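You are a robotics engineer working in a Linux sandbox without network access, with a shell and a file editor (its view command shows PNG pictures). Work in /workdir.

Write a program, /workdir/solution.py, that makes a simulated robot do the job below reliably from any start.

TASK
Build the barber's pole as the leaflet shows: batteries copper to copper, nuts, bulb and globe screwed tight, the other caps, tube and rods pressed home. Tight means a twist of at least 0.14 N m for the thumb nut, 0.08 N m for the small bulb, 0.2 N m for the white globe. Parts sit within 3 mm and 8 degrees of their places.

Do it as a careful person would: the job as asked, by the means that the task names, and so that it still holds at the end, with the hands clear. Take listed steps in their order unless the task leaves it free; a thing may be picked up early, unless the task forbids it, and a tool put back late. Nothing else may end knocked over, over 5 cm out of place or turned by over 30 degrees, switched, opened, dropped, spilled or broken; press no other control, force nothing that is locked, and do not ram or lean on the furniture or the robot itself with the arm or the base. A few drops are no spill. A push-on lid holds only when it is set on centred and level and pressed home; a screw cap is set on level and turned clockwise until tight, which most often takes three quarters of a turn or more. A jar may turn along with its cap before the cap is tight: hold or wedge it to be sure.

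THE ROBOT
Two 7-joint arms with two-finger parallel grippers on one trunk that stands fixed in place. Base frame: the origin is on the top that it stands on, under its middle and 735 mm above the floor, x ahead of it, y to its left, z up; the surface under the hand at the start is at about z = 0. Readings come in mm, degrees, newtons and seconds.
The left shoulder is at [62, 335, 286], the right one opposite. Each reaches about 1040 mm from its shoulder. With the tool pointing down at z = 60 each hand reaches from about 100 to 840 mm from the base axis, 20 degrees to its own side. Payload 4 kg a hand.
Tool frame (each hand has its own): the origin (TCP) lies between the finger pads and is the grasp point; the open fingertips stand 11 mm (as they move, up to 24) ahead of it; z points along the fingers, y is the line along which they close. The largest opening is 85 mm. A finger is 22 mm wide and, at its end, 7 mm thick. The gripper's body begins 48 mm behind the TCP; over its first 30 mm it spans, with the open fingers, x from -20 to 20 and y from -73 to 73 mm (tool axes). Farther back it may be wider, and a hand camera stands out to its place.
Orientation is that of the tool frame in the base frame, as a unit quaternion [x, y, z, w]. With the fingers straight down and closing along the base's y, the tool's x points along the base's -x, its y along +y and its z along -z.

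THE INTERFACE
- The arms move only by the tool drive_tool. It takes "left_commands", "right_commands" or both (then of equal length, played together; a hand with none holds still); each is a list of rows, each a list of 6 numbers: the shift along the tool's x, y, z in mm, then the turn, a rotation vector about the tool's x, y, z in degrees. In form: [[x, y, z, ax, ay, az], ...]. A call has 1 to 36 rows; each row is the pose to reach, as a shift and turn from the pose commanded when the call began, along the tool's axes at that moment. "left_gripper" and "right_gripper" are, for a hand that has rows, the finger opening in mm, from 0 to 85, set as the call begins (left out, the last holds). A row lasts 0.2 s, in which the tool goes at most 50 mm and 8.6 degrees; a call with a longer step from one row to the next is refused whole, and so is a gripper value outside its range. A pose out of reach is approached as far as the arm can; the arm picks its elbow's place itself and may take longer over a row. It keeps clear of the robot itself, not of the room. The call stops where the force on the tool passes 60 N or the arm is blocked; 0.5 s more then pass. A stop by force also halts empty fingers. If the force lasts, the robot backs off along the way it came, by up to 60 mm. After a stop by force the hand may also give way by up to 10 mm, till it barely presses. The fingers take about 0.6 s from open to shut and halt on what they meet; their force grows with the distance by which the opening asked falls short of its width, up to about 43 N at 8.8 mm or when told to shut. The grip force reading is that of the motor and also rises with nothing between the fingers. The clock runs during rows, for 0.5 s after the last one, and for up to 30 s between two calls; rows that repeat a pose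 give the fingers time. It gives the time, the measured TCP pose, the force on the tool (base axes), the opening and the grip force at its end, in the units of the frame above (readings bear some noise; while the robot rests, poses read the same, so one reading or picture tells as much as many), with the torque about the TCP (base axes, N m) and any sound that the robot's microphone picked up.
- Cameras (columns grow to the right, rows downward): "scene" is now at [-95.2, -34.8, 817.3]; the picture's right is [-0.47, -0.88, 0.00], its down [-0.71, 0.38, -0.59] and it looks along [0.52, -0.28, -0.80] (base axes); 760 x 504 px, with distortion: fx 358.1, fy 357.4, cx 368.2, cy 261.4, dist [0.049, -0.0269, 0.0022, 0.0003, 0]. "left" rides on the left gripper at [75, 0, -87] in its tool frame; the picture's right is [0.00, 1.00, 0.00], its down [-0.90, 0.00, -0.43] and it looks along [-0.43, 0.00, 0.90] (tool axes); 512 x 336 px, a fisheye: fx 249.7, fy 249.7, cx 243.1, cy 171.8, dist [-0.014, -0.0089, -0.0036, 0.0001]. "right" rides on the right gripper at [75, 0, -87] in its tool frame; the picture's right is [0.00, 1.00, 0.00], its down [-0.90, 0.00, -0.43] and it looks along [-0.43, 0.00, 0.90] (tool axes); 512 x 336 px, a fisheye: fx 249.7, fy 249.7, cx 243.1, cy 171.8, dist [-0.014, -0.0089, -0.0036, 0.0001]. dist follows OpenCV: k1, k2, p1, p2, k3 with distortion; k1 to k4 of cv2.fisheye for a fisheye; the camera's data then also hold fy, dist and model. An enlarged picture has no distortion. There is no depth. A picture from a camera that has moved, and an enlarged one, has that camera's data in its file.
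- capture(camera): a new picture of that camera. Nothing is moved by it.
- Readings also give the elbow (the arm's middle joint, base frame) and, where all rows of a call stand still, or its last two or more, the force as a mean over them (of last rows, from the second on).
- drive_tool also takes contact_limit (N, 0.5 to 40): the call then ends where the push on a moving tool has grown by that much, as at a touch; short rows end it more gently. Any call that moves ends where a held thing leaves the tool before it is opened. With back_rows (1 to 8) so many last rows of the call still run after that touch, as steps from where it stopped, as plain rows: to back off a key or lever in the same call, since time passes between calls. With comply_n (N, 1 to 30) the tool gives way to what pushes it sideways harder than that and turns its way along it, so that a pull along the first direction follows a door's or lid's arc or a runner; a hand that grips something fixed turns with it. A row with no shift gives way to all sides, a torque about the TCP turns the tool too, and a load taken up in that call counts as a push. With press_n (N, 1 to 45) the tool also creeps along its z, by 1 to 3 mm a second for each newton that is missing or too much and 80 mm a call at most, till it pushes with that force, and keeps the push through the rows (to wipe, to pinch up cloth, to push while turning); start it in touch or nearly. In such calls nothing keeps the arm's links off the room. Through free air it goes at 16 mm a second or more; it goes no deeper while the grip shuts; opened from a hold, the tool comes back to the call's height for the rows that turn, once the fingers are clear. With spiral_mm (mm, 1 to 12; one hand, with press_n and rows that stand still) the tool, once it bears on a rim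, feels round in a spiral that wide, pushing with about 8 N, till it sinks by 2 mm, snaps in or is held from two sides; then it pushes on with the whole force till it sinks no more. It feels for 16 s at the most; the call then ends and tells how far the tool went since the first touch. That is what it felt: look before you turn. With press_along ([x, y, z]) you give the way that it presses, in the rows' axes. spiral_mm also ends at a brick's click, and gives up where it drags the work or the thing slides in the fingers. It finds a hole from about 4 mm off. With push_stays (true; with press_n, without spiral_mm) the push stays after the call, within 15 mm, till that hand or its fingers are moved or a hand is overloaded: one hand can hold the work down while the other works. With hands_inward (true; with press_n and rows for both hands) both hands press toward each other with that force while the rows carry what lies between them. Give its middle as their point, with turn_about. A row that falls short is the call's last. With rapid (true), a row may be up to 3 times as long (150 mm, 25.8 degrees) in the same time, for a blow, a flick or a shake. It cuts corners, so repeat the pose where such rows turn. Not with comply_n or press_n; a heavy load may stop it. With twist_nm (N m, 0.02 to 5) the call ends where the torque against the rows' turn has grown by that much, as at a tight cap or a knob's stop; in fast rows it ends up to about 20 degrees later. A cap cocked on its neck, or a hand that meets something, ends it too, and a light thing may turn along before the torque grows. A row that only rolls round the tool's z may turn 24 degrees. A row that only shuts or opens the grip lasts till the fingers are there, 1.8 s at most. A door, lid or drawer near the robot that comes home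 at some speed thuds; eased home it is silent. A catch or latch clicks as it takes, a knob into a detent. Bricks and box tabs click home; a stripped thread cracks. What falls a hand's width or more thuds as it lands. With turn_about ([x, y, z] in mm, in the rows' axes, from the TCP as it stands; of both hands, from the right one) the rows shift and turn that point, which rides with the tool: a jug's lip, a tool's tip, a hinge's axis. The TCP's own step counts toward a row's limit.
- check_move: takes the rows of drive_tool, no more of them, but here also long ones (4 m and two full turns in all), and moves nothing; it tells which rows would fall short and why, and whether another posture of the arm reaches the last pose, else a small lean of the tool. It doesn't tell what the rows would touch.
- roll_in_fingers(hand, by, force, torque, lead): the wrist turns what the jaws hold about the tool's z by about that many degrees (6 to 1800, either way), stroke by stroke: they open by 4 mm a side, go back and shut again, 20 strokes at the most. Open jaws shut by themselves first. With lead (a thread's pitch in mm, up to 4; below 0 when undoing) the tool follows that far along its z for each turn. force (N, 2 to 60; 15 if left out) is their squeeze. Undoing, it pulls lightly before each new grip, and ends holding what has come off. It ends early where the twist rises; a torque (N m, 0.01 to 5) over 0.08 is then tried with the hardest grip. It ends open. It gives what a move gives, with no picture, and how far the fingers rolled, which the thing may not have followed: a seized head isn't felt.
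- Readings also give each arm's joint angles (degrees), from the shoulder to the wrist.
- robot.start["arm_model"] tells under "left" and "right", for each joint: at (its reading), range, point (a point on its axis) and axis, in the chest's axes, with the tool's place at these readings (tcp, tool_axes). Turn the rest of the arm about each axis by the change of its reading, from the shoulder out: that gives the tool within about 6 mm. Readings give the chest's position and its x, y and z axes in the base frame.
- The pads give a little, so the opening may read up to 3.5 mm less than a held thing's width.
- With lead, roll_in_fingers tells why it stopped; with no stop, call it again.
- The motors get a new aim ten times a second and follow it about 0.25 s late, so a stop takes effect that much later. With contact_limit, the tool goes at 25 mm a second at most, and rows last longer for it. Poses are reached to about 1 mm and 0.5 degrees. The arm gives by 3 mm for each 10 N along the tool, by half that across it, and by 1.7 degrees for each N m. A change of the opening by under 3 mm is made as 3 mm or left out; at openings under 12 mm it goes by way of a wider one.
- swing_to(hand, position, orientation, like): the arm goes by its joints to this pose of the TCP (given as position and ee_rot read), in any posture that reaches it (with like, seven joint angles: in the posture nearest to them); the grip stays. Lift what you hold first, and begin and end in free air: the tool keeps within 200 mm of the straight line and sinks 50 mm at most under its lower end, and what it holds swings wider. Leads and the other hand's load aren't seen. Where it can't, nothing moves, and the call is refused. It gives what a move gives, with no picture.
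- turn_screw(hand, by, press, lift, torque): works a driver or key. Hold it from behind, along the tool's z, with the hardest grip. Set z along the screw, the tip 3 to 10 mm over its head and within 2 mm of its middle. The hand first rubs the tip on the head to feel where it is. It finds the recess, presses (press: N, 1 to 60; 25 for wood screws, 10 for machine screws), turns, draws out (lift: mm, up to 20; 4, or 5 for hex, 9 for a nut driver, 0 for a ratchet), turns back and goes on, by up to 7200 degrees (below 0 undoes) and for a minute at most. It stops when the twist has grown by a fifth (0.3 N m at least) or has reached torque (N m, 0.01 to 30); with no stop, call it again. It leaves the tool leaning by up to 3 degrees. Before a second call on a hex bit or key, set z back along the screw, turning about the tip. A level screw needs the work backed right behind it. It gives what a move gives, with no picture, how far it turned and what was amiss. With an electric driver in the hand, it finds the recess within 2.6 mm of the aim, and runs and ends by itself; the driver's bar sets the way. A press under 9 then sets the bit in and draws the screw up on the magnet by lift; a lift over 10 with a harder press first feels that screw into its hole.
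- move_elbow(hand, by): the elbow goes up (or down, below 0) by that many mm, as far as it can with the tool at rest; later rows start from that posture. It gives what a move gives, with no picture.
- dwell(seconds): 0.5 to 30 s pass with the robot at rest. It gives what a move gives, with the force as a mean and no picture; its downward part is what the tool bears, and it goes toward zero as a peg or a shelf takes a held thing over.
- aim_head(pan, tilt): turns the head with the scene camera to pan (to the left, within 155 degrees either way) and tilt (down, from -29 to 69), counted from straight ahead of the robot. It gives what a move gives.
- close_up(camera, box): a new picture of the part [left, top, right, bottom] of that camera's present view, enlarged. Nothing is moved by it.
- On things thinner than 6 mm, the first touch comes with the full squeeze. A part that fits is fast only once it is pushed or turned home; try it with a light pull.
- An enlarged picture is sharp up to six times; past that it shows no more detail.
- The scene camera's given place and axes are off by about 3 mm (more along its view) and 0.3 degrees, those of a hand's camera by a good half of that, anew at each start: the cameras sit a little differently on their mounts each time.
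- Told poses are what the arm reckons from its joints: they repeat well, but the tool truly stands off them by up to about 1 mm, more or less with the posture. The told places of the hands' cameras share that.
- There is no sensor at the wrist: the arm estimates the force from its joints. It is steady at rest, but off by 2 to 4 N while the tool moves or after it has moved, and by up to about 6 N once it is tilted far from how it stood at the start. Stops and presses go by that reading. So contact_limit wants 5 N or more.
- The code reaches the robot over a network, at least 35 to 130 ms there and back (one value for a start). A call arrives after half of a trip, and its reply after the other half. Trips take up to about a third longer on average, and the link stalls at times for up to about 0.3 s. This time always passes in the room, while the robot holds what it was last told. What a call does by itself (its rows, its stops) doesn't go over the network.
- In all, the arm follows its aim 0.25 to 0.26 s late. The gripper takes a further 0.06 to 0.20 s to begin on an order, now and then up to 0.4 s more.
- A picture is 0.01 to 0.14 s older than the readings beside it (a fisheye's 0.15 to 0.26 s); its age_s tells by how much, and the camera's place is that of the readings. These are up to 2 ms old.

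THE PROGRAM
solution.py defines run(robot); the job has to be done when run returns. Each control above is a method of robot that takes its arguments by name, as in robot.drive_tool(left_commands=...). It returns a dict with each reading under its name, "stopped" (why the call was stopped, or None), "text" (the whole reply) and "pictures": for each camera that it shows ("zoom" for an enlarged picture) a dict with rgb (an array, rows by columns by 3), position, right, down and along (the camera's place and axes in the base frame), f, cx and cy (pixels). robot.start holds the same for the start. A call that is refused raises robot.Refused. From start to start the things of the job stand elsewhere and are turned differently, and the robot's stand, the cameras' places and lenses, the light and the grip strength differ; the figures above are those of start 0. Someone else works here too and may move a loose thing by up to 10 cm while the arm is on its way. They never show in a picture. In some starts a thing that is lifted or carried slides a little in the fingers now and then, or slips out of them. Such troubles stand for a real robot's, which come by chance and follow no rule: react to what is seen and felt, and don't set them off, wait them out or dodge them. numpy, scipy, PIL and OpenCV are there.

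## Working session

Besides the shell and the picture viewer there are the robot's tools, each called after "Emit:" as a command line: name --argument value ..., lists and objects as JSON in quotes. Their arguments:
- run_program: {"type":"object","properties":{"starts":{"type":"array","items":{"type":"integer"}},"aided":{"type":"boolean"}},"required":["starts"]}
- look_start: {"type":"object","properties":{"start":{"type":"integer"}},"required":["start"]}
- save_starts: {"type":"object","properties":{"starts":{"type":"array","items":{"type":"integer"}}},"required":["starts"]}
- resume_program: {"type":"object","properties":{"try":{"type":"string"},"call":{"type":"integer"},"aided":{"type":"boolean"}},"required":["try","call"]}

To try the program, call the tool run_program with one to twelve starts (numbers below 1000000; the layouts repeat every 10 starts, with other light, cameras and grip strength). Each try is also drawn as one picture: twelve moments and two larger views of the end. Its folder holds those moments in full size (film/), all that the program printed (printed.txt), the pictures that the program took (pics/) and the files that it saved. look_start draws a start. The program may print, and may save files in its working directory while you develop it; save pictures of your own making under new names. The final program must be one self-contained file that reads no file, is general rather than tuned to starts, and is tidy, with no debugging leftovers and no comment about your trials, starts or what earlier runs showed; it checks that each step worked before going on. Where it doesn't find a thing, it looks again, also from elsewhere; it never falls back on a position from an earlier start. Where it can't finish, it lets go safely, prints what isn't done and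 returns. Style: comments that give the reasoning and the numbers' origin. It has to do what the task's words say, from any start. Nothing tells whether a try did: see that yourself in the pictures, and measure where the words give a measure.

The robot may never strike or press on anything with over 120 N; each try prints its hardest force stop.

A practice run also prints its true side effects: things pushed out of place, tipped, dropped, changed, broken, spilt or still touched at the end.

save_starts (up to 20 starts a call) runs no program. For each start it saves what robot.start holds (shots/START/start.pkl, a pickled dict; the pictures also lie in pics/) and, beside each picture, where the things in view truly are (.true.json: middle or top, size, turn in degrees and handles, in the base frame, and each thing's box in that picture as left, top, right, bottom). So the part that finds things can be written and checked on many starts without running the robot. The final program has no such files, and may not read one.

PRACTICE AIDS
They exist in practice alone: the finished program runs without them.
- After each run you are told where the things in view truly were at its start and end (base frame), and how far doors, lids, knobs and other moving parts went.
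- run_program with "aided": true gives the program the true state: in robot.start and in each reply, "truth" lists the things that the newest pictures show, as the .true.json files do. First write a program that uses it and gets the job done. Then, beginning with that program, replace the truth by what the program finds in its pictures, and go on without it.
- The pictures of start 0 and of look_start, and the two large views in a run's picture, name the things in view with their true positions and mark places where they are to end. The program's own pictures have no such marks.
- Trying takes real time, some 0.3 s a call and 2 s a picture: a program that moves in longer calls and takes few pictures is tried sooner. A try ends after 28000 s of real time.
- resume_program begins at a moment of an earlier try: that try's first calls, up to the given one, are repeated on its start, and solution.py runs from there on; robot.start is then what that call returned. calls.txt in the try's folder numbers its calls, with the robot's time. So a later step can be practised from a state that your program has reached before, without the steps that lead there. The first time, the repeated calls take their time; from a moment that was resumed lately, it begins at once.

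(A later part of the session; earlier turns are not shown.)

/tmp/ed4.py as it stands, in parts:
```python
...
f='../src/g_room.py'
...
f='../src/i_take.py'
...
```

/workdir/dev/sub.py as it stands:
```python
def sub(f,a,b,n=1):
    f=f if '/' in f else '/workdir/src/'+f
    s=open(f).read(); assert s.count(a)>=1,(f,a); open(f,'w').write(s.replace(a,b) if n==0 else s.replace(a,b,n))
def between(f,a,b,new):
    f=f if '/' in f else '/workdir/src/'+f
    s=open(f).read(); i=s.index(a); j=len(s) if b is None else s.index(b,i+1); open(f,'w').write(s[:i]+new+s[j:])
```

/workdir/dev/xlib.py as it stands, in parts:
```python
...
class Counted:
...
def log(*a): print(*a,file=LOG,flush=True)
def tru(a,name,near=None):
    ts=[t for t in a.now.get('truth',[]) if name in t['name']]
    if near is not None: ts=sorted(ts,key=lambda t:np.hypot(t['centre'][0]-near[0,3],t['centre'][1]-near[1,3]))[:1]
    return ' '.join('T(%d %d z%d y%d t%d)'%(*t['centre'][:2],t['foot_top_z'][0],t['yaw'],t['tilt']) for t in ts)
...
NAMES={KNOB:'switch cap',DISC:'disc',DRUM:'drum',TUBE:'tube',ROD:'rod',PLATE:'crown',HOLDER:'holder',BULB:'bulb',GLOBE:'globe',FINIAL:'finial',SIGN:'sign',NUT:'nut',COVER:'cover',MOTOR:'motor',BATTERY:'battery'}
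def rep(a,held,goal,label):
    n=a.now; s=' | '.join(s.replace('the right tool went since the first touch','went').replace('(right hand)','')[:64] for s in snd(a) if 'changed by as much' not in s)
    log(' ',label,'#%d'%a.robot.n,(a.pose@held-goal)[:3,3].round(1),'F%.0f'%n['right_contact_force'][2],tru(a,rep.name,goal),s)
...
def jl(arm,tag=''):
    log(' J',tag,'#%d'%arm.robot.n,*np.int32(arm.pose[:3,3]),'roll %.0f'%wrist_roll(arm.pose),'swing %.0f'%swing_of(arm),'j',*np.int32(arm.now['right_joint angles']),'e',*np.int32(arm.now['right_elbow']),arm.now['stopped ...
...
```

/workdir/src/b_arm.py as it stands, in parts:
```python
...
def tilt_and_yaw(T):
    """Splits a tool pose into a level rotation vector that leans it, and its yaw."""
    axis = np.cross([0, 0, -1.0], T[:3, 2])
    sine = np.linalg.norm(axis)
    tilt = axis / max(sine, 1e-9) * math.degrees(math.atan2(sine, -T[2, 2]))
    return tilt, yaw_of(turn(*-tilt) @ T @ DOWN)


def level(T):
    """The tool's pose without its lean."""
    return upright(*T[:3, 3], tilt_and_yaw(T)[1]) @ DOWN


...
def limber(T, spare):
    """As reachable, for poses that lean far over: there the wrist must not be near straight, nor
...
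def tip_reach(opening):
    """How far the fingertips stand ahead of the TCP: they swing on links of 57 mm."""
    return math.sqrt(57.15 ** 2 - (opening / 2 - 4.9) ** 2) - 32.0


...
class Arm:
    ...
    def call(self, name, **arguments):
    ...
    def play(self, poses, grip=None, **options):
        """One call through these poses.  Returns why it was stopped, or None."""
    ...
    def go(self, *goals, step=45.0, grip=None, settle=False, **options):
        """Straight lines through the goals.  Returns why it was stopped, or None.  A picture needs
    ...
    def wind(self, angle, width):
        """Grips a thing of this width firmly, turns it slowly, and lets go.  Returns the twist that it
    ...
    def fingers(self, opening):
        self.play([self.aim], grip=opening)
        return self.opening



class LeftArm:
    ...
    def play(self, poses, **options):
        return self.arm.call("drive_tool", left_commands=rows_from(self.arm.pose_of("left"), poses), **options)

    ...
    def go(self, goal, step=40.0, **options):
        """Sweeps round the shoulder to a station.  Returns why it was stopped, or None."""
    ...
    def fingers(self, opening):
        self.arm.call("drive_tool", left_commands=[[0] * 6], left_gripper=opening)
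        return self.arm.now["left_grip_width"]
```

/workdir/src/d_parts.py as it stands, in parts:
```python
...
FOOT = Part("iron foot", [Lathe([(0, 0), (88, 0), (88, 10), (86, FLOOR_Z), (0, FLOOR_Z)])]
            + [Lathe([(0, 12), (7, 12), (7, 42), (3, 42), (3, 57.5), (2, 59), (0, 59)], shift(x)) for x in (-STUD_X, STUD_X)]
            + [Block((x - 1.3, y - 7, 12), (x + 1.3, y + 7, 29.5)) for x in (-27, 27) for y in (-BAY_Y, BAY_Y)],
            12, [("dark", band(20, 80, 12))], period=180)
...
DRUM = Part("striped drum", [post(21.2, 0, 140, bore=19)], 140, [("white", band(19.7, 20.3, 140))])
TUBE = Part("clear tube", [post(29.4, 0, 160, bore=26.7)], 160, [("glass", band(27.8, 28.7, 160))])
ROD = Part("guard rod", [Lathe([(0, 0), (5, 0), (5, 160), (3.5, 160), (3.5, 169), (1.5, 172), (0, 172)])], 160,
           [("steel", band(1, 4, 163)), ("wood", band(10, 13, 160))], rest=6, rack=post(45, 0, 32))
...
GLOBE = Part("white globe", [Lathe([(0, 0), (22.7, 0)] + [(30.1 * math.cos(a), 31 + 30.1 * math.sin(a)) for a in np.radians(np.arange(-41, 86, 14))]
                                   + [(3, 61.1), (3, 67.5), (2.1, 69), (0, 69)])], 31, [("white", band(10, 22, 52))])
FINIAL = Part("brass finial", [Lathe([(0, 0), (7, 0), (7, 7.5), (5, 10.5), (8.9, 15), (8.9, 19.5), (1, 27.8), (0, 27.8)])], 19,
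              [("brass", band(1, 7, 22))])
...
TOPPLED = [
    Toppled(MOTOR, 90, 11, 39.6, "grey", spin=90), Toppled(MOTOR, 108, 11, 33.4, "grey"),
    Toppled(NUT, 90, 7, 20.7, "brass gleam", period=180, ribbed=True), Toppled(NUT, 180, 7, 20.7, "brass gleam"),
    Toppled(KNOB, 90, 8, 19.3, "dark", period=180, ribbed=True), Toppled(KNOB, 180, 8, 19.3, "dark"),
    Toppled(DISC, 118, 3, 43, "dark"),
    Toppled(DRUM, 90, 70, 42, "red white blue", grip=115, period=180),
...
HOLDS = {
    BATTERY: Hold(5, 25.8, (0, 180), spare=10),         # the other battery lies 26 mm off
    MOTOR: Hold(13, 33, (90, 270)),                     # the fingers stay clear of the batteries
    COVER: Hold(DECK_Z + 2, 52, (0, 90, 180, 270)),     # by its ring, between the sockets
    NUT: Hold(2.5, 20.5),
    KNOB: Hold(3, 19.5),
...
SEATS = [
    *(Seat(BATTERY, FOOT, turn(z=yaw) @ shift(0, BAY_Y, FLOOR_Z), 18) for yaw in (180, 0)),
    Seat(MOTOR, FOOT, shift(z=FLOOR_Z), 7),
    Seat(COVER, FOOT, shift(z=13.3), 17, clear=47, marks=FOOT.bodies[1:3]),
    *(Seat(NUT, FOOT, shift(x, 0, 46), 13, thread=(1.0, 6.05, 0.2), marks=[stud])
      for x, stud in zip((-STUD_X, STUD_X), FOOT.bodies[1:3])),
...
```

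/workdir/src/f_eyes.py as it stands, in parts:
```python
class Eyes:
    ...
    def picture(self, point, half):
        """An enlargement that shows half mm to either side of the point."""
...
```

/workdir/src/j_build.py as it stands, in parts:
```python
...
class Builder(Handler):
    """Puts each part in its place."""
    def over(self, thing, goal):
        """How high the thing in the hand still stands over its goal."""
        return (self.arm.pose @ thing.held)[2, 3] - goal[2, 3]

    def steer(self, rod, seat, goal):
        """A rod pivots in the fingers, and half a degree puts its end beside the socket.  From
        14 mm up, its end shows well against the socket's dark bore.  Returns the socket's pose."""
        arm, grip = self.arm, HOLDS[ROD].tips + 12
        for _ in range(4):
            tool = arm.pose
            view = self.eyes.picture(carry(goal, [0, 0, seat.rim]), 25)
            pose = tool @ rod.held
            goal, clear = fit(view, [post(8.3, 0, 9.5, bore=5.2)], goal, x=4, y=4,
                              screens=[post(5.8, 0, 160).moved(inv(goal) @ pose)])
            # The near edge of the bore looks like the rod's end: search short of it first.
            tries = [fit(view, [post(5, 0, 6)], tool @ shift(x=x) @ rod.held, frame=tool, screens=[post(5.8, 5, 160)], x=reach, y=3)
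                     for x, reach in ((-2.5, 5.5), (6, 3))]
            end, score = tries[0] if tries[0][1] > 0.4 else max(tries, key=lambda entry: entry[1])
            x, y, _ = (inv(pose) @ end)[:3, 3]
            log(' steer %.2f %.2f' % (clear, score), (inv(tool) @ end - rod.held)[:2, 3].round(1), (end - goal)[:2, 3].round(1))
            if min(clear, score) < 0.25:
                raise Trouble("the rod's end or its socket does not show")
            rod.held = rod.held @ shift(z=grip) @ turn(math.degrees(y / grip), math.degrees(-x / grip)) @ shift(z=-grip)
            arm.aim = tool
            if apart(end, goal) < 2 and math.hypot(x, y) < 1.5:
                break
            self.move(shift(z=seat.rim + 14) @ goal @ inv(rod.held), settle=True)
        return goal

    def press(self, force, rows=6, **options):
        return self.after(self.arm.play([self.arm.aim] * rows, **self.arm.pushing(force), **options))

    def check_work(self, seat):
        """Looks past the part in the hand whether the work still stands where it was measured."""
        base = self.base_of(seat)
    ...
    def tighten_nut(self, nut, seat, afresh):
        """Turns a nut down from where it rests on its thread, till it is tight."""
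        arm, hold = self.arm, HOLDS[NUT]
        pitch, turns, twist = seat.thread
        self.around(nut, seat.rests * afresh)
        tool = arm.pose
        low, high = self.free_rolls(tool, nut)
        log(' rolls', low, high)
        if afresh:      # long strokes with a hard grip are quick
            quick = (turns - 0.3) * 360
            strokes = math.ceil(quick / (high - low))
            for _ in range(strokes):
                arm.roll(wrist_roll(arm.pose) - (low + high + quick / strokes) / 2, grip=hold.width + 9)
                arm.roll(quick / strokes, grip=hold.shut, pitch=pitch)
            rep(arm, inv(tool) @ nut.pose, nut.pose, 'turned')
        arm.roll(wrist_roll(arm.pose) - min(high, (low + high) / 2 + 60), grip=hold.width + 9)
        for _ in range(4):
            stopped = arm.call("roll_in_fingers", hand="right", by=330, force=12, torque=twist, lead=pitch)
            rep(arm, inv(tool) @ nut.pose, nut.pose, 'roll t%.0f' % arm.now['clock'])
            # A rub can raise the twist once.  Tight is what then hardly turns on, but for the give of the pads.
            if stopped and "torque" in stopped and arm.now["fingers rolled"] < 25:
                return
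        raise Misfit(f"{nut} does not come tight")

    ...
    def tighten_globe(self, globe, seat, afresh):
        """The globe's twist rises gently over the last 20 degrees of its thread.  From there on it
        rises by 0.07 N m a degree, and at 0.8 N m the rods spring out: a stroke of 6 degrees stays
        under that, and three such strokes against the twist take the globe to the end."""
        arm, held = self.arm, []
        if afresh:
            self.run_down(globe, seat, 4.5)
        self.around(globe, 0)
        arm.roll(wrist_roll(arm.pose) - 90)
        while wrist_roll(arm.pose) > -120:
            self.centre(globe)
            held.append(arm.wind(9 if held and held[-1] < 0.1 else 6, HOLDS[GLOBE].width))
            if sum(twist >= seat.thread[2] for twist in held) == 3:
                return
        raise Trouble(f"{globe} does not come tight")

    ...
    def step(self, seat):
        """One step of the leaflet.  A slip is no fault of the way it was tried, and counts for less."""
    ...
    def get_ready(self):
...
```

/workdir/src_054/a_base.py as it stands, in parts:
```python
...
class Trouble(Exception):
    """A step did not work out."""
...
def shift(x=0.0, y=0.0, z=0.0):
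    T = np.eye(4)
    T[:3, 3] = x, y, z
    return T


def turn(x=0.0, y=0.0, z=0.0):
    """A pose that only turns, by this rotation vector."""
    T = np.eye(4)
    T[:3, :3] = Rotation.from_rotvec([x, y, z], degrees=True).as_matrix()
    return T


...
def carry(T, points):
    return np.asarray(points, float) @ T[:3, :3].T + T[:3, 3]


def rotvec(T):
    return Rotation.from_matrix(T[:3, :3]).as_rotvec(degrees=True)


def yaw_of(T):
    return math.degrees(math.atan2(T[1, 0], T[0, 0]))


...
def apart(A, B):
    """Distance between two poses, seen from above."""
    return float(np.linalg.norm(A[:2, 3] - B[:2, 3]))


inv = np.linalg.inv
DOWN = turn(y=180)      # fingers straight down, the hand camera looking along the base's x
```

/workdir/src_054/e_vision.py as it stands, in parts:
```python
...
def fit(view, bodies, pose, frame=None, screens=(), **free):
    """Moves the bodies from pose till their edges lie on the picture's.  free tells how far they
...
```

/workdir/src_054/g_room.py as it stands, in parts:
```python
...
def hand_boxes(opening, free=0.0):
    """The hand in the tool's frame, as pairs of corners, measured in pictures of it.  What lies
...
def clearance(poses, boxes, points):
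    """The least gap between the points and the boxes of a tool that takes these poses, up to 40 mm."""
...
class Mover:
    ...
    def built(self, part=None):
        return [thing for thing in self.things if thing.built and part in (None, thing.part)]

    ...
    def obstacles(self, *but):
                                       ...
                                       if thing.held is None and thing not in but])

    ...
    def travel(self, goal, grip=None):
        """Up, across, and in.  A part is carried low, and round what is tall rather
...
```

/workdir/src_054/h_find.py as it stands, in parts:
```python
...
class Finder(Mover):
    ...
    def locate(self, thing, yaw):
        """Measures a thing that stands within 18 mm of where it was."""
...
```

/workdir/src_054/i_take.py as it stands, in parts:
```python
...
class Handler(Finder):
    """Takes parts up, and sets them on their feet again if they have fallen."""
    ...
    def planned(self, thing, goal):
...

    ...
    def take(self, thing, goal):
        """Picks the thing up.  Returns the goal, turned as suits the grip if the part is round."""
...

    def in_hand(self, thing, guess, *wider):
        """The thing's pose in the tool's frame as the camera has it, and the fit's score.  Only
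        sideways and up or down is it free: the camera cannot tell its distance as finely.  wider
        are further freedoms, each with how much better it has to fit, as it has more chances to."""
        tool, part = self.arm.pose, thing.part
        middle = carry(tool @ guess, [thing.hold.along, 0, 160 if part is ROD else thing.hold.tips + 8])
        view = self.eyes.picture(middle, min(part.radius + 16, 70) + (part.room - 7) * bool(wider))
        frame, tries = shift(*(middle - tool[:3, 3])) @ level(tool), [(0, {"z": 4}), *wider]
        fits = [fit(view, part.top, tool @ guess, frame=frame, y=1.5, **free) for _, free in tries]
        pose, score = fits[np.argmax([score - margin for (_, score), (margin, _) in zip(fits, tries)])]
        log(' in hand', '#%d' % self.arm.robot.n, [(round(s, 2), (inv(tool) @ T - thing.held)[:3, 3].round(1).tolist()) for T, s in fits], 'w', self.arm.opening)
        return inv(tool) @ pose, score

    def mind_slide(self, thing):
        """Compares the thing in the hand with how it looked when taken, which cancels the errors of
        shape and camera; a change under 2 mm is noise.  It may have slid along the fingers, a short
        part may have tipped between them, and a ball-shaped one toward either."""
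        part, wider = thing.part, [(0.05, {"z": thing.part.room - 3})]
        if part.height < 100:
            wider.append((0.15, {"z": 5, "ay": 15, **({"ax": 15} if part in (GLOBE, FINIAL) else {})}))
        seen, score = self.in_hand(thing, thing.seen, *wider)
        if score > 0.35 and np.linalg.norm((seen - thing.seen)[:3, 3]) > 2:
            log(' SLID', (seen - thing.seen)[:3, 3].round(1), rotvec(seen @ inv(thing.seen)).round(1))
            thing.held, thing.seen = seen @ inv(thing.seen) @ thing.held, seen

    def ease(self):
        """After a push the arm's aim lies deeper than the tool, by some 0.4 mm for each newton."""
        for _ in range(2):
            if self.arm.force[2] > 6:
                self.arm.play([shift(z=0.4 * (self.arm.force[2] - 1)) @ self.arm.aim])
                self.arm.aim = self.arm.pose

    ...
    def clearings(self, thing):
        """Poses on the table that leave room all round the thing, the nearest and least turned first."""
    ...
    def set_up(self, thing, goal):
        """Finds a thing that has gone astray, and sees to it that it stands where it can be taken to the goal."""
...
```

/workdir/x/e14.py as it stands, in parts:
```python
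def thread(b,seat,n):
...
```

```bash
cd /workdir; for d in runs/*; do f=$d/log.txt; [ -f $f ] && awk -v f=$d '/^== /{s=$0} /SLID|slipped out/{print f, "|", s, "|", $0}' $f; done | cut -c1-200; grep -l "slipped out" runs/*/printed.txt | tr '\n' ' '; echo; ls runs | sed 's/.*start//' | sort -n | uniq | tr '\n' ' '; grep -h -A12 "^== 9 " runs/05[015]*/log.txt | grep "in hand" | cut -c1-150
```

```text
runs/024_start10 | == 11 the guard rod #307 t578 | LOST the guard rod slipped out of the fingers [ 356. -208.  229.] T(362 -233 z-1 y6 t31)
runs/024_start20 | == 11 the guard rod #259 t506 | LOST the guard rod slipped out of the fingers [ 354. -201.  230.] T(365 -204 z-2 y79 t53)
runs/024_start30 | == 2 the motor #47 t79 | LOST the motor slipped out of the fingers [ 613. -223.   52.] T(653 -218 z0 y118 t0)
runs/025_start40 | == 15 the lamp holder #14 t28 | LOST the lamp holder slipped out of the fingers [387. -67.  48.] 
runs/029_start58 | == 4 the thumb nut #99 t183 | TROUBLE the thumb nut slipped out of the fingers [ 580. -246.   51.] T(635 -256 z-3 y84 t90)
runs/031_start63 | == 4 the thumb nut #109 t183 | TROUBLE the thumb nut slipped out of the fingers [ 623. -258.   20.] T(624 -255 z0 y152 t0)
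runs/031_start63 | == 4 the thumb nut #122 t197 | TROUBLE the thumb nut slipped out of the fingers [ 554. -255.   50.] T(588 -220 z0 y102 t0)
runs/034_start61 | == 3 the red cover #99 t210 |  SLID -0.0 4.3
runs/034_start62 | == 7 the drive disc #215 t520 |  SLID -0.5 1.8
runs/048_start65 | == 1 the battery #65 t148 | TROUBLE the battery slipped out of the fingers [ 751. -431.   43.] T(756 -431 z-3 y135 t19)
runs/049_start66 | == 19 the sign #585 t1309 |  SLID -2.1 -3.3
runs/049_start66 | == 19 the sign #585 t1309 |  SLID 2.1 3.3
runs/049_start67 | == 19 the sign #620 t1350 |  SLID 1.2 2.0
runs/049_start67 | == 19 the sign #620 t1350 |  SLID -1.2 -2.0
runs/050_start63 | == 14 the blue top plate #391 t887 | TROUBLE the blue top plate slipped out of the fingers [340. -51.  52.] 
runs/050_start65 | == 19 the sign #649 t1452 |  SLID 2.6 4.2
runs/051_start70 | == 1 the battery #66 t153 | TROUBLE the battery slipped out of the fingers [ 596. -500.   68.] T(647 -541 z3 y-32 t169)
runs/051_start71 | == 8 the striped drum #242 t635 |  SLID [-0.   0.1  4.3] [ 0.  0. -0.]
runs/055_start74 | == 6 the switch cap #263 t635 |  SLID [-0.  -0.1  2.5] [ 0.  0. -0.]
runs/055_start74 | == 11 the guard rod #492 t977 |  SLID [-0.2  0.4 -2.5] [-0.  0. -0.]
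runs/018_start0/printed.txt runs/029_start58/printed.txt runs/031_start63/printed.txt runs/048_start65/printed.txt runs/050_start63/printed.txt runs/051_start70/printed.txt 
0 7 10 11 12 13 14 15 16 17 18 19 20 21 23 27 30 31 38 40 41 48 52 55 58 61 62 63 64 65 66 67 68 69 70 71 72 73 74 75  in hand #284 [(0.55, [0.2, 0.1, 1.3])] w 57.6
 in hand #273 [(0.47, [0.1, 0.2, 0.8])] w 58.1
 in hand #319 [(0.43, [0.1, 0.2, 0.6]), (0.43, [0.1, 0.2, 0.6])] w 58.1
 in hand #322 [(0.42, [0.1, 0.3, 0.7]), (0.42, [0.1, 0.3, 0.7])] w 58.1
 in hand #270 [(0.6, [-0.0, 0.1, 0.8])] w 58.9
 in hand #307 [(0.53, [0.2, -0.2, 1.2])] w 58.0
 in hand #272 [(0.6, [0.0, 0.1, 1.1])] w 58.9
 in hand #336 [(0.54, [0.1, -0.0, 0.7])] w 58.8
 in hand #293 [(0.54, [0.1, -0.3, 0.6])] w 58.0
```

```bash
cd /workdir; tail -12 runs/055_start74/log.txt; tail -9 runs/055_start74/calls.txt; ls runs/055_start74/pics | tail -8; ls runs/055_start74/film; grep -l "turn_over\|set_up" x/*.py; sed -n 1,60p x/d1.py | cut -c1-220
```

```text
 steer 0.81 0.73 [-0.3  0.3] [-0.4 -0.3]
  touch #511 [-0.3 -0.1 24.8] F1 T(416 -241 z56 y76 t1) 
 steer 0.79 0.83 [0.8 0.2] [-0.5 -1. ]
  touch #514 [-0.6 -0.7 24.6] F3 T(416 -241 z56 y76 t1) 
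TROUBLE the guard rod does not go into its place [ 416. -245.   71.] T(416 -241 z56 y76 t1)
GAVE UP the guard rod could not be put in its place
 aside to [ 454. -326.] -49
  travel 225 [374, 374, 231, 231, 175, 175] 177
 J  #515 454 -330 176 roll -76 swing 3 j 2 20 9 108 -11 52 -75 e 207 -328 680 
  eased #516 [0. 0. 0.] F2 T(454 -323 z0 y76 t1) 
  travel 217 [217, 217] 429
 J  #520 588 -289 429 roll 10 swing -4 j -4 11 -10 76 2 66 -1 e 143 -342 697 
512 1008.8 s close_up
513 1010.1 s drive_tool
514 1011.4 s drive_tool
515 1020.4 s drive_tool
516 1022.2 s drive_tool
517 1023.2 s drive_tool
518 1024.4 s drive_tool
519 1025.6 s drive_tool
520 1031.2 s drive_tool
552_zoom.json
552_zoom.png
555_zoom.json
555_zoom.png
558_zoom.json
558_zoom.png
561_zoom.json
561_zoom.png
00_0s.png
01_37s.png
02_99s.png
03_127s.png
04_192s.png
05_243s.png
06_339s.png
07_435s.png
08_607s.png
09_750s.png
10_974s.png
11_1031s.png
x/d1.py
def the(b,kind):
    return min((t for t in b.things if t.kind is kind and not t.built and not t.astray),key=lambda t:apart(t.pose,b.built(FOOT)[0].pose))
def lift(b,t):
    b.locate(t,tilt_and_yaw(b.planned(t,t.pose)[0])[1]); b.take(t,t.pose)
def dropped(b,t):
    t.pose=b.arm.pose@t.held; t.held=None; t.astray=t.fallen=True
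    b.arm.fingers(HOLDS[t.part].width+16); log('DROPPED',t,'#%d'%b.arm.robot.n,t.pose[:3,3].round(),b.arm.now.get('heard'))
    b.arm.go(shift(z=50)@b.arm.aim,step=20)
def topple(b,kind,lean=66):
    t=the(b,kind); rep.name=NAMES[kind]; log('== topple',t,'t%.0f'%b.arm.now['clock'])
    lying=next(p for p in TOPPLED if p.kind is kind)
    corners=np.array([c for box in hand_boxes(HOLDS[kind].open) for c in itertools.product(*zip(*box))])
    def at(l,held):
        T=pose@shift(x=0.25*kind.height*(kind.height>100))@turn(y=l)@DOWN
        return shift(z=5-carry(T,np.vstack([corners,carry(held,kind.cloud)]))[:,2].min())@T
    h=inv(shift(z=HOLDS[kind].tips)@DOWN@shift(z=-tip_reach(HOLDS[kind].width))); t.part=lying; P=b.obstacles(t)
    for pose in b.clearings(t):
        way=[at(l,h) for l in np.linspace(0,lean,8)]
        if all(limber(T,0) for T in way) and clearance(way,hand_boxes(HOLDS[kind].open),P)>8: break
    else: t.part=kind; raise Trouble('no place to topple')
    t.part=kind; lift(b,t)
    b.travel(shift(z=10)@at(0,t.held)); b.arm.play([at(l,t.held) for l in np.linspace(0,lean,14)]+[at(lean,t.held)]); jl(b.arm,'leant')
    dropped(b,t); t.pose=pose.copy(); t.part=lying
    b.arm.go(level(shift(z=100)@b.arm.aim))
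    return t
def recover(b,t):
    seat=next(s for s in SEATS if s.part is t.kind)
    try: b.set_up(t,b.built(FOOT)[0].pose@shift(z=100)); log('RECOVERED',t,'t%.0f'%b.arm.now['clock'],tru(b.arm,rep.name,t.pose))
    except Trouble as x:
        log('FAILED',x,tru(b.arm,rep.name,t.pose))
        if b.carried: dropped(b,t)
        return
    if t.kind in (FINIAL,MOTOR): return
    b.set_aside(t,lambda p: (inv(b.built(FOOT)[0].pose)@p)[0,3]**2>330**2 or p[0,3]<330); t.astray=True
def dead_reckon(b):
    """no wide search: if the first close look fails, look from the side all the same, and trust the pose"""
    real=b.examine
    def find(t):
        s,part,pose=real(t,t.pose[:3,3])
        tr=[q for q in b.arm.now.get('truth',[]) if rep.name in q['name']]
        q=min(tr,key=lambda q:np.hypot(*(q['centre'][:2]-t.pose[:2,3])),default=None)
        log(' TRUTH',q and (q['centre'],q['foot_top_z'],q['yaw'],q['tilt']),'score %.2f'%s)
        if s>0.8:
            t.part,t.pose=part,nearest(pose,part,yaw_of(t.pose))
        else:
            m=carry(t.pose,[0,0,t.part.level]); b.hover(m,150+t.part.radius,min([yaw_of(t.pose)+k for k in (-90,90)],key=lambda y:abs(wrist_roll(upright(*m,y)@DOWN))),slant=.5); b.eyes.picture(m,t.part.radius+35)
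            b.hover(m,400,tilt_and_yaw(b.arm.aim)[1]); b.eyes.picture(m,210)
            raise Trouble('not seen')
    b.find=find
def wide(b,t):
    m=np.r_[t.pose[:2,3],0]; b.hover(m+[40,-50,0],400,tilt_and_yaw(b.arm.aim)[1]); b.eyes.picture(m+[40,-50,0],210); log(' wide #%d'%b.arm.robot.n,tru(b.arm,rep.name,t.pose))
def experiment(b,kinds,rods):
    b.step(SEATS[3]); dead_reckon(b)
    for kind in kinds:
        try:
            t=topple(b,kind,{DISC:78,ROD:25,TUBE:35,DRUM:35,SIGN:35,BULB:40,FINIAL:48,HOLDER:56}.get(kind,66)); wide(b,t); recover(b,t)
        except Trouble as x:
            log('TROUBLE',x)
            if b.carried: dropped(b,b.carried)
    cover=b.built(COVER)[0].pose
```

```bash
cd /workdir; cat > /tmp/ed.py <<'EOF'
from sub import *
between('i_take.py','    def in_hand(self','    def ease(self','''    def in_hand(self, thing, guess, *wider):
        """The thing's pose in the tool's frame as the camera has it, and the fit's score.  Only
        sideways and up or down is it free: the camera cannot tell its distance as finely.  wider
        are further tries, each as: how much better it has to fit, how much lower it begins, its freedoms."""
        tool, part = self.arm.pose, thing.part
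        middle = carry(tool @ guess, [thing.hold.along, 0, 160 if part is ROD else thing.hold.tips + 8])
        view = self.eyes.picture(middle, min(part.radius + 16, 70) + (part.room - 7) * bool(wider))
        frame, tries = shift(*(middle - tool[:3, 3])) @ level(tool), [(0, 0, {"z": 4}), *wider]
        fits = [fit(view, part.top, shift(z=-lower) @ tool @ guess, frame=shift(z=-lower) @ frame, y=1.5, **free)
                for _, lower, free in tries]
        pose, score = fits[np.argmax([score - margin for (_, score), (margin, _, _) in zip(fits, tries)])]
        log(' in hand', '#%d' % self.arm.robot.n, [(round(s, 2), (inv(tool) @ T - thing.held)[:3, 3].round(1).tolist()) for T, s in (fits[0], (pose, score))], 'w', self.arm.opening)
        return inv(tool) @ pose, score

    def mind_slide(self, thing):
        """Compares the thing in the hand with how it looked when taken, which cancels the errors of
        shape and camera; a change under 2 mm is noise.  It may have slid along the fingers, which
        is tried in steps, since so near the camera it changes its size.  A short part may have
        tipped between the fingers, and a ball-shaped one toward either."""
        part = thing.part
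        wider = [(0.05, lower, {"z": 3}) for lower in (-5, *range(5, part.room, 4))]
        if part.height < 100:
            wider.append((0.15, 0, {"z": 5, "ay": 15, **({"ax": 15} if part in (GLOBE, FINIAL) else {})}))
        seen, score = self.in_hand(thing, thing.seen, *wider)
        if score > 0.35 and np.linalg.norm((seen - thing.seen)[:3, 3]) > 2:
            log(' SLID', (seen - thing.seen)[:3, 3].round(1), rotvec(seen @ inv(thing.seen)).round(1))
            thing.held, thing.seen = seen @ inv(thing.seen) @ thing.held, seen

''')
sub('j_build.py','''                return goal
            self.ease()
        raise Misfit''','''                return goal
            self.ease()
            if thing.part is ROD and self.over(thing, goal) > seat.rim + 3:     # it hangs lower than it looked
                longer = shift(z=seat.rim - self.over(thing, goal))
                log(' LONGER %.1f' % longer[2, 3])
                thing.held, thing.seen = thing.held @ longer, thing.seen @ longer
        raise Misfit''')
sub('j_build.py','''        for _ in range(4):
            stopped = arm.call("roll_in_fingers"''','''        for again in range(4):
            stopped = arm.call("roll_in_fingers"''')
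sub('j_build.py','''            if stopped and "torque" in stopped and''','''            if again and stopped and "torque" in stopped and''')
between('j_build.py','''        """The globe's twist rises gently''','''        arm, held =''','''        """The globe's twist rises gently over the last 20 degrees of its thread.  From there on it
        rises by 0.07 N m a degree, and at 0.8 N m the rods spring out.  Four strokes of 6 degrees against
        the twist take it to the end and stay well under that; a weak grip needs 8 degrees."""
''')
sub('j_build.py','arm.wind(9 if held and held[-1] < 0.1 else 6,','arm.wind(6 if len(held) < 8 else 8,')
sub('j_build.py','for twist in held) == 3','for twist in held) == 4')
EOF
cd dev; PYTHONPATH=. python /tmp/ed.py; cd ..; cat > x/d2.py <<'EOF'
def the(b,kind):
    return min((t for t in b.things if t.kind is kind and not t.built and not t.astray),key=lambda t:apart(t.pose,b.built(FOOT)[0].pose))
def lift(b,t):
    b.locate(t,tilt_and_yaw(b.planned(t,t.pose)[0])[1]); b.take(t,t.pose)
def dropped(b,t):
    t.pose=b.arm.pose@t.held; t.held=None; t.astray=t.fallen=True
    b.arm.fingers(HOLDS[t.part].width+30); log('DROPPED',t,'#%d'%b.arm.robot.n,t.pose[:3,3].round(),b.arm.now.get('heard'))
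    b.arm.go(shift(z=50)@b.arm.aim,step=20)
def topple(b,kind,lean,skip=0):
    t=the(b,kind); rep.name=NAMES[kind]; log('== topple',t,'t%.0f'%b.arm.now['clock'])
    lying=next(p for p in TOPPLED if p.kind is kind)
    corners=np.array([c for box in hand_boxes(HOLDS[kind].open) for c in itertools.product(*zip(*box))])
    def at(l,held):
        T=pose@shift(x=0.25*kind.height)@turn(y=l)@DOWN
        return shift(z=5-carry(T,np.vstack([corners,carry(held,kind.cloud)]))[:,2].min())@T
    h=inv(shift(z=HOLDS[kind].tips)@DOWN@shift(z=-tip_reach(HOLDS[kind].width))); t.part=lying; P=b.obstacles(t)
    for pose in itertools.islice(b.clearings(t),skip,None):
        way=[at(l,h) for l in np.linspace(0,lean,8)]
        if all(limber(T,0) for T in way) and clearance(way,hand_boxes(HOLDS[kind].open),P)>8: break
    else: t.part=kind; raise Trouble('no place to topple')
    t.part=kind; lift(b,t); t.held=t.held@turn(z=-yaw_of(DOWN@t.held))
    b.travel(shift(z=15)@at(0,t.held)); b.arm.play([at(l,t.held) for l in np.linspace(0,lean,14)]+[at(lean,t.held)]); jl(b.arm,'leant')
    dropped(b,t)
    b.arm.go(level(shift(z=100)@b.arm.aim))
    return t
_lg=Handler.let_go
def let_go(self,thing):
    _lg(self,thing); log('   LET GO',tru(self.arm,rep.name,thing.pose))
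Handler.let_go=let_go
_to=Handler.turn_over
def turn_over(self,thing,*a):
    log(' TURN OVER',tru(self.arm,rep.name,thing.pose),thing.pose[:3,3].round(1),round(yaw_of(thing.pose))); _to(self,thing,*a); log(' TURNED',tru(self.arm,rep.name,thing.pose),thing.pose[:3,3].round(1))
Handler.turn_over=turn_over
def only(b,t,seat):
    others=[o for o in b.things if o.kind is t.kind and o is not t and not o.built]
    for o in others: o.kind=None
    try: b.step(seat)
    finally:
        for o in others: o.kind=t.kind
def run(robot):
    b=Builder(Counted(robot)); b.get_ready(); b.step(SEATS[3])
    v=int(b.built(FOOT)[0].pose[0,3])
    def guard(f):
        try: f()
        except Trouble as x:
            log('FAILED',x)
            if b.carried: dropped(b,b.carried)
    guard(lambda: only(b,topple(b,ROD,15),SEATS[10]))
    guard(lambda: only(b,topple(b,ROD,15,60),SEATS[11]))
    def drum():
        t=topple(b,DRUM,30); b.set_up(t,b.built(FOOT)[0].pose@shift(z=55)); log('RECOVERED',t,'t%.0f'%b.arm.now['clock'],tru(b.arm,rep.name,t.pose))
    guard(drum if v<430 else lambda: only(b,topple(b,TUBE,35),SEATS[9]))
    log('DONE',b.arm.now['clock'])
EOF
dev/mk.sh x/d2.py
```

```text
2244 solution.py
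```

Emit:
run_program --starts '[73,71,75]' --aided true

```text
start 73: the program ran to its end; ended at 621 s after 286 calls; force stops 0; side effects: none; picture: runs/056_start73/film.png
truly, at the start (base frame, mm): iron pole foot middle [406.0, -203.0, 30.0], turned 133.0 degrees; gear motor middle [640.0, -184.0, 24.0], turned 158.0 degrees; round battery middle [720.0, -504.0, 19.0], turned 153.0 degrees; round battery middle [743.0, -458.0, 19.0], turned 153.0 degrees; red pole cover middle [536.0, -370.0, 23.0], turned 136.0 degrees; striped drum middle [287.0, -300.0, 70.0], turned 159.0 degrees; open sign middle [206.0, 148.0, 25.0], turned 152.0 degrees; thumb nut middle [588.0, -220.0, 7.0], turned 102.0 degrees; thumb nut middle [623.0, -256.0, 7.0], turned 148.0 degrees; ribbed switch cap middle [271.0, 187.0, 8.0], turned 146.0 degrees; drive disc middle [723.0, -252.0, 15.0], turned 142.0 degrees; clear tube middle [171.0, -157.0, 80.0], turned 169.0 degrees; guard rod middle [148.0, 25.0, 92.0], turned 132.0 degrees; guard rod middle [121.0, 55.0, 92.0], turned 132.0 degrees; guard rod middle [94.0, 84.0, 92.0], turned 132.0 degrees; guard rod middle [67.0, 114.0, 92.0], turned 132.0 degrees
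truly, at the end (base frame, mm): iron pole foot middle [406.0, -203.0, 30.0], turned 133.0 degrees; gear motor middle [640.0, -184.0, 24.0], turned 158.0 degrees; round battery middle [720.0, -504.0, 19.0], turned 153.0 degrees; round battery middle [743.0, -458.0, 19.0], turned 153.0 degrees; red pole cover middle [407.0, -204.0, 37.0], turned 134.0 degrees; striped drum middle [554.0, -330.0, 70.0], turned 125.0 degrees; open sign middle [206.0, 148.0, 25.0], turned 152.0 degrees; thumb nut middle [588.0, -220.0, 7.0], turned 102.0 degrees; thumb nut middle [623.0, -256.0, 7.0], turned 148.0 degrees; ribbed switch cap middle [271.0, 187.0, 8.0], turned 146.0 degrees; drive disc middle [723.0, -252.0, 15.0], turned 142.0 degrees; clear tube middle [171.0, -157.0, 80.0], turned 169.0 degrees; guard rod middle [361.0, -203.0, 132.0], turned -112.0 degrees; guard rod middle [608.0, -389.0, 5.0], turned -170.0 degrees; guard rod middle [94.0, 84.0, 92.0], turned 132.0 degrees; guard rod middle [67.0, 114.0, 92.0], turned 132.0 degrees
the hand cannot get at the guard rod.
the hand cannot get at the guard rod.
the hand cannot get at the guard rod.
the arm was stopped: stopped in row 3 (right hand): the held thing left the tool; the commanded pose is now the measured one.

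start 71: the program ran to its end; ended at 969 s after 451 calls; force stops 2, the hardest at 65 N; side effects: none; picture: runs/056_start71/film.png
truly, at the start (base frame, mm): iron pole foot middle [436.0, -248.0, 30.0], turned 140.0 degrees; gear motor middle [606.0, -224.0, 24.0], turned 136.0 degrees; round battery middle [649.0, -601.0, 19.0], turned 132.0 degrees; round battery middle [688.0, -566.0, 19.0], turned 132.0 degrees; red pole cover middle [571.0, -430.0, 23.0], turned 119.0 degrees; striped drum middle [293.0, -307.0, 70.0], turned 120.0 degrees; open sign middle [217.0, 137.0, 25.0], turned 126.0 degrees; thumb nut middle [677.0, -270.0, 7.0], turned 168.0 degrees; thumb nut middle [693.0, -326.0, 7.0], turned 125.0 degrees; ribbed switch cap middle [324.0, 94.0, 8.0], turned 123.0 degrees; drive disc middle [763.0, -457.0, 15.0], turned 157.0 degrees; clear tube middle [156.0, -254.0, 80.0], turned 162.0 degrees; guard rod middle [202.0, -74.0, 92.0], turned 134.0 degrees; guard rod middle [174.0, -45.0, 92.0], turned 134.0 degrees; guard rod middle [146.0, -16.0, 92.0], turned 134.0 degrees; guard rod middle [118.0, 12.0, 92.0], turned 134.0 degrees
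truly, at the end (base frame, mm): iron pole foot middle [436.0, -248.0, 30.0], turned 140.0 degrees; gear motor middle [606.0, -224.0, 24.0], turned 136.0 degrees; round battery middle [749.0, -529.0, 19.0], turned 132.0 degrees; round battery middle [787.0, -494.0, 19.0], turned 132.0 degrees; red pole cover middle [435.0, -247.0, 37.0], turned 139.0 degrees; striped drum middle [293.0, -307.0, 70.0], turned 120.0 degrees; open sign middle [217.0, 137.0, 25.0], turned 126.0 degrees; thumb nut middle [677.0, -269.0, 7.0], turned 168.0 degrees; thumb nut middle [693.0, -326.0, 7.0], turned 125.0 degrees; ribbed switch cap middle [324.0, 94.0, 8.0], turned 123.0 degrees; drive disc middle [789.0, -434.0, 15.0], turned -174.0 degrees; clear tube middle [169.0, -233.0, 30.0], turned 49.0 degrees; guard rod middle [388.0, -252.0, 132.0], turned -117.0 degrees; guard rod middle [437.0, -294.0, 132.0], turned -80.0 degrees; guard rod middle [146.0, -16.0, 92.0], turned 134.0 degrees; guard rod middle [118.0, 12.0, 92.0], turned 134.0 degrees
the guard rod does not sit in its place.
the hand cannot get at the guard rod.
the arm fell short of its goal.
the fingers did not get hold of the guard rod.
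the hand finds no free way.
the hand finds no free way.
the hand finds no free way.
the hand finds no free way.

start 75: the program ran to its end; ended at 687 s after 316 calls; force stops 0; side effects: none; picture: runs/056_start75/film.png
truly, at the start (base frame, mm): iron pole foot middle [480.0, -215.0, 30.0], turned 134.0 degrees; gear motor middle [644.0, -173.0, 24.0], turned 170.0 degrees; round battery middle [759.0, -495.0, 19.0], turned 131.0 degrees; round battery middle [798.0, -461.0, 19.0], turned 131.0 degrees; red pole cover middle [607.0, -406.0, 23.0], turned 126.0 degrees; striped drum middle [305.0, -330.0, 70.0], turned 125.0 degrees; open sign middle [104.0, 40.0, 25.0], turned 158.0 degrees; thumb nut middle [681.0, -255.0, 7.0], turned 144.0 degrees; thumb nut middle [722.0, -214.0, 7.0], turned 123.0 degrees; ribbed switch cap middle [270.0, 125.0, 8.0], turned 160.0 degrees; drive disc middle [730.0, -326.0, 15.0], turned 174.0 degrees; clear tube middle [265.0, -243.0, 80.0], turned 149.0 degrees; guard rod middle [164.0, -161.0, 92.0], turned 131.0 degrees; guard rod middle [138.0, -131.0, 92.0], turned 131.0 degrees; guard rod middle [112.0, -101.0, 92.0], turned 131.0 degrees; guard rod middle [86.0, -70.0, 92.0], turned 131.0 degrees
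truly, at the end (base frame, mm): iron pole foot middle [480.0, -215.0, 30.0], turned 134.0 degrees; gear motor middle [644.0, -173.0, 24.0], turned 170.0 degrees; round battery middle [759.0, -495.0, 19.0], turned 131.0 degrees; round battery middle [798.0, -461.0, 19.0], turned 131.0 degrees; red pole cover middle [481.0, -215.0, 37.0], turned 133.0 degrees; striped drum middle [305.0, -330.0, 70.0], turned 125.0 degrees; open sign middle [104.0, 40.0, 25.0], turned 158.0 degrees; thumb nut middle [681.0, -255.0, 7.0], turned 144.0 degrees; thumb nut middle [722.0, -214.0, 7.0], turned 123.0 degrees; ribbed switch cap middle [270.0, 125.0, 8.0], turned 160.0 degrees; drive disc middle [730.0, -326.0, 15.0], turned 174.0 degrees; clear tube middle [481.0, -215.0, 126.0], turned 23.0 degrees; guard rod middle [435.0, -214.0, 132.0], turned -66.0 degrees; guard rod middle [479.0, -261.0, 132.0], turned 91.0 degrees; guard rod middle [112.0, -101.0, 92.0], turned 131.0 degrees; guard rod middle [86.0, -70.0, 92.0], turned 131.0 degrees
```

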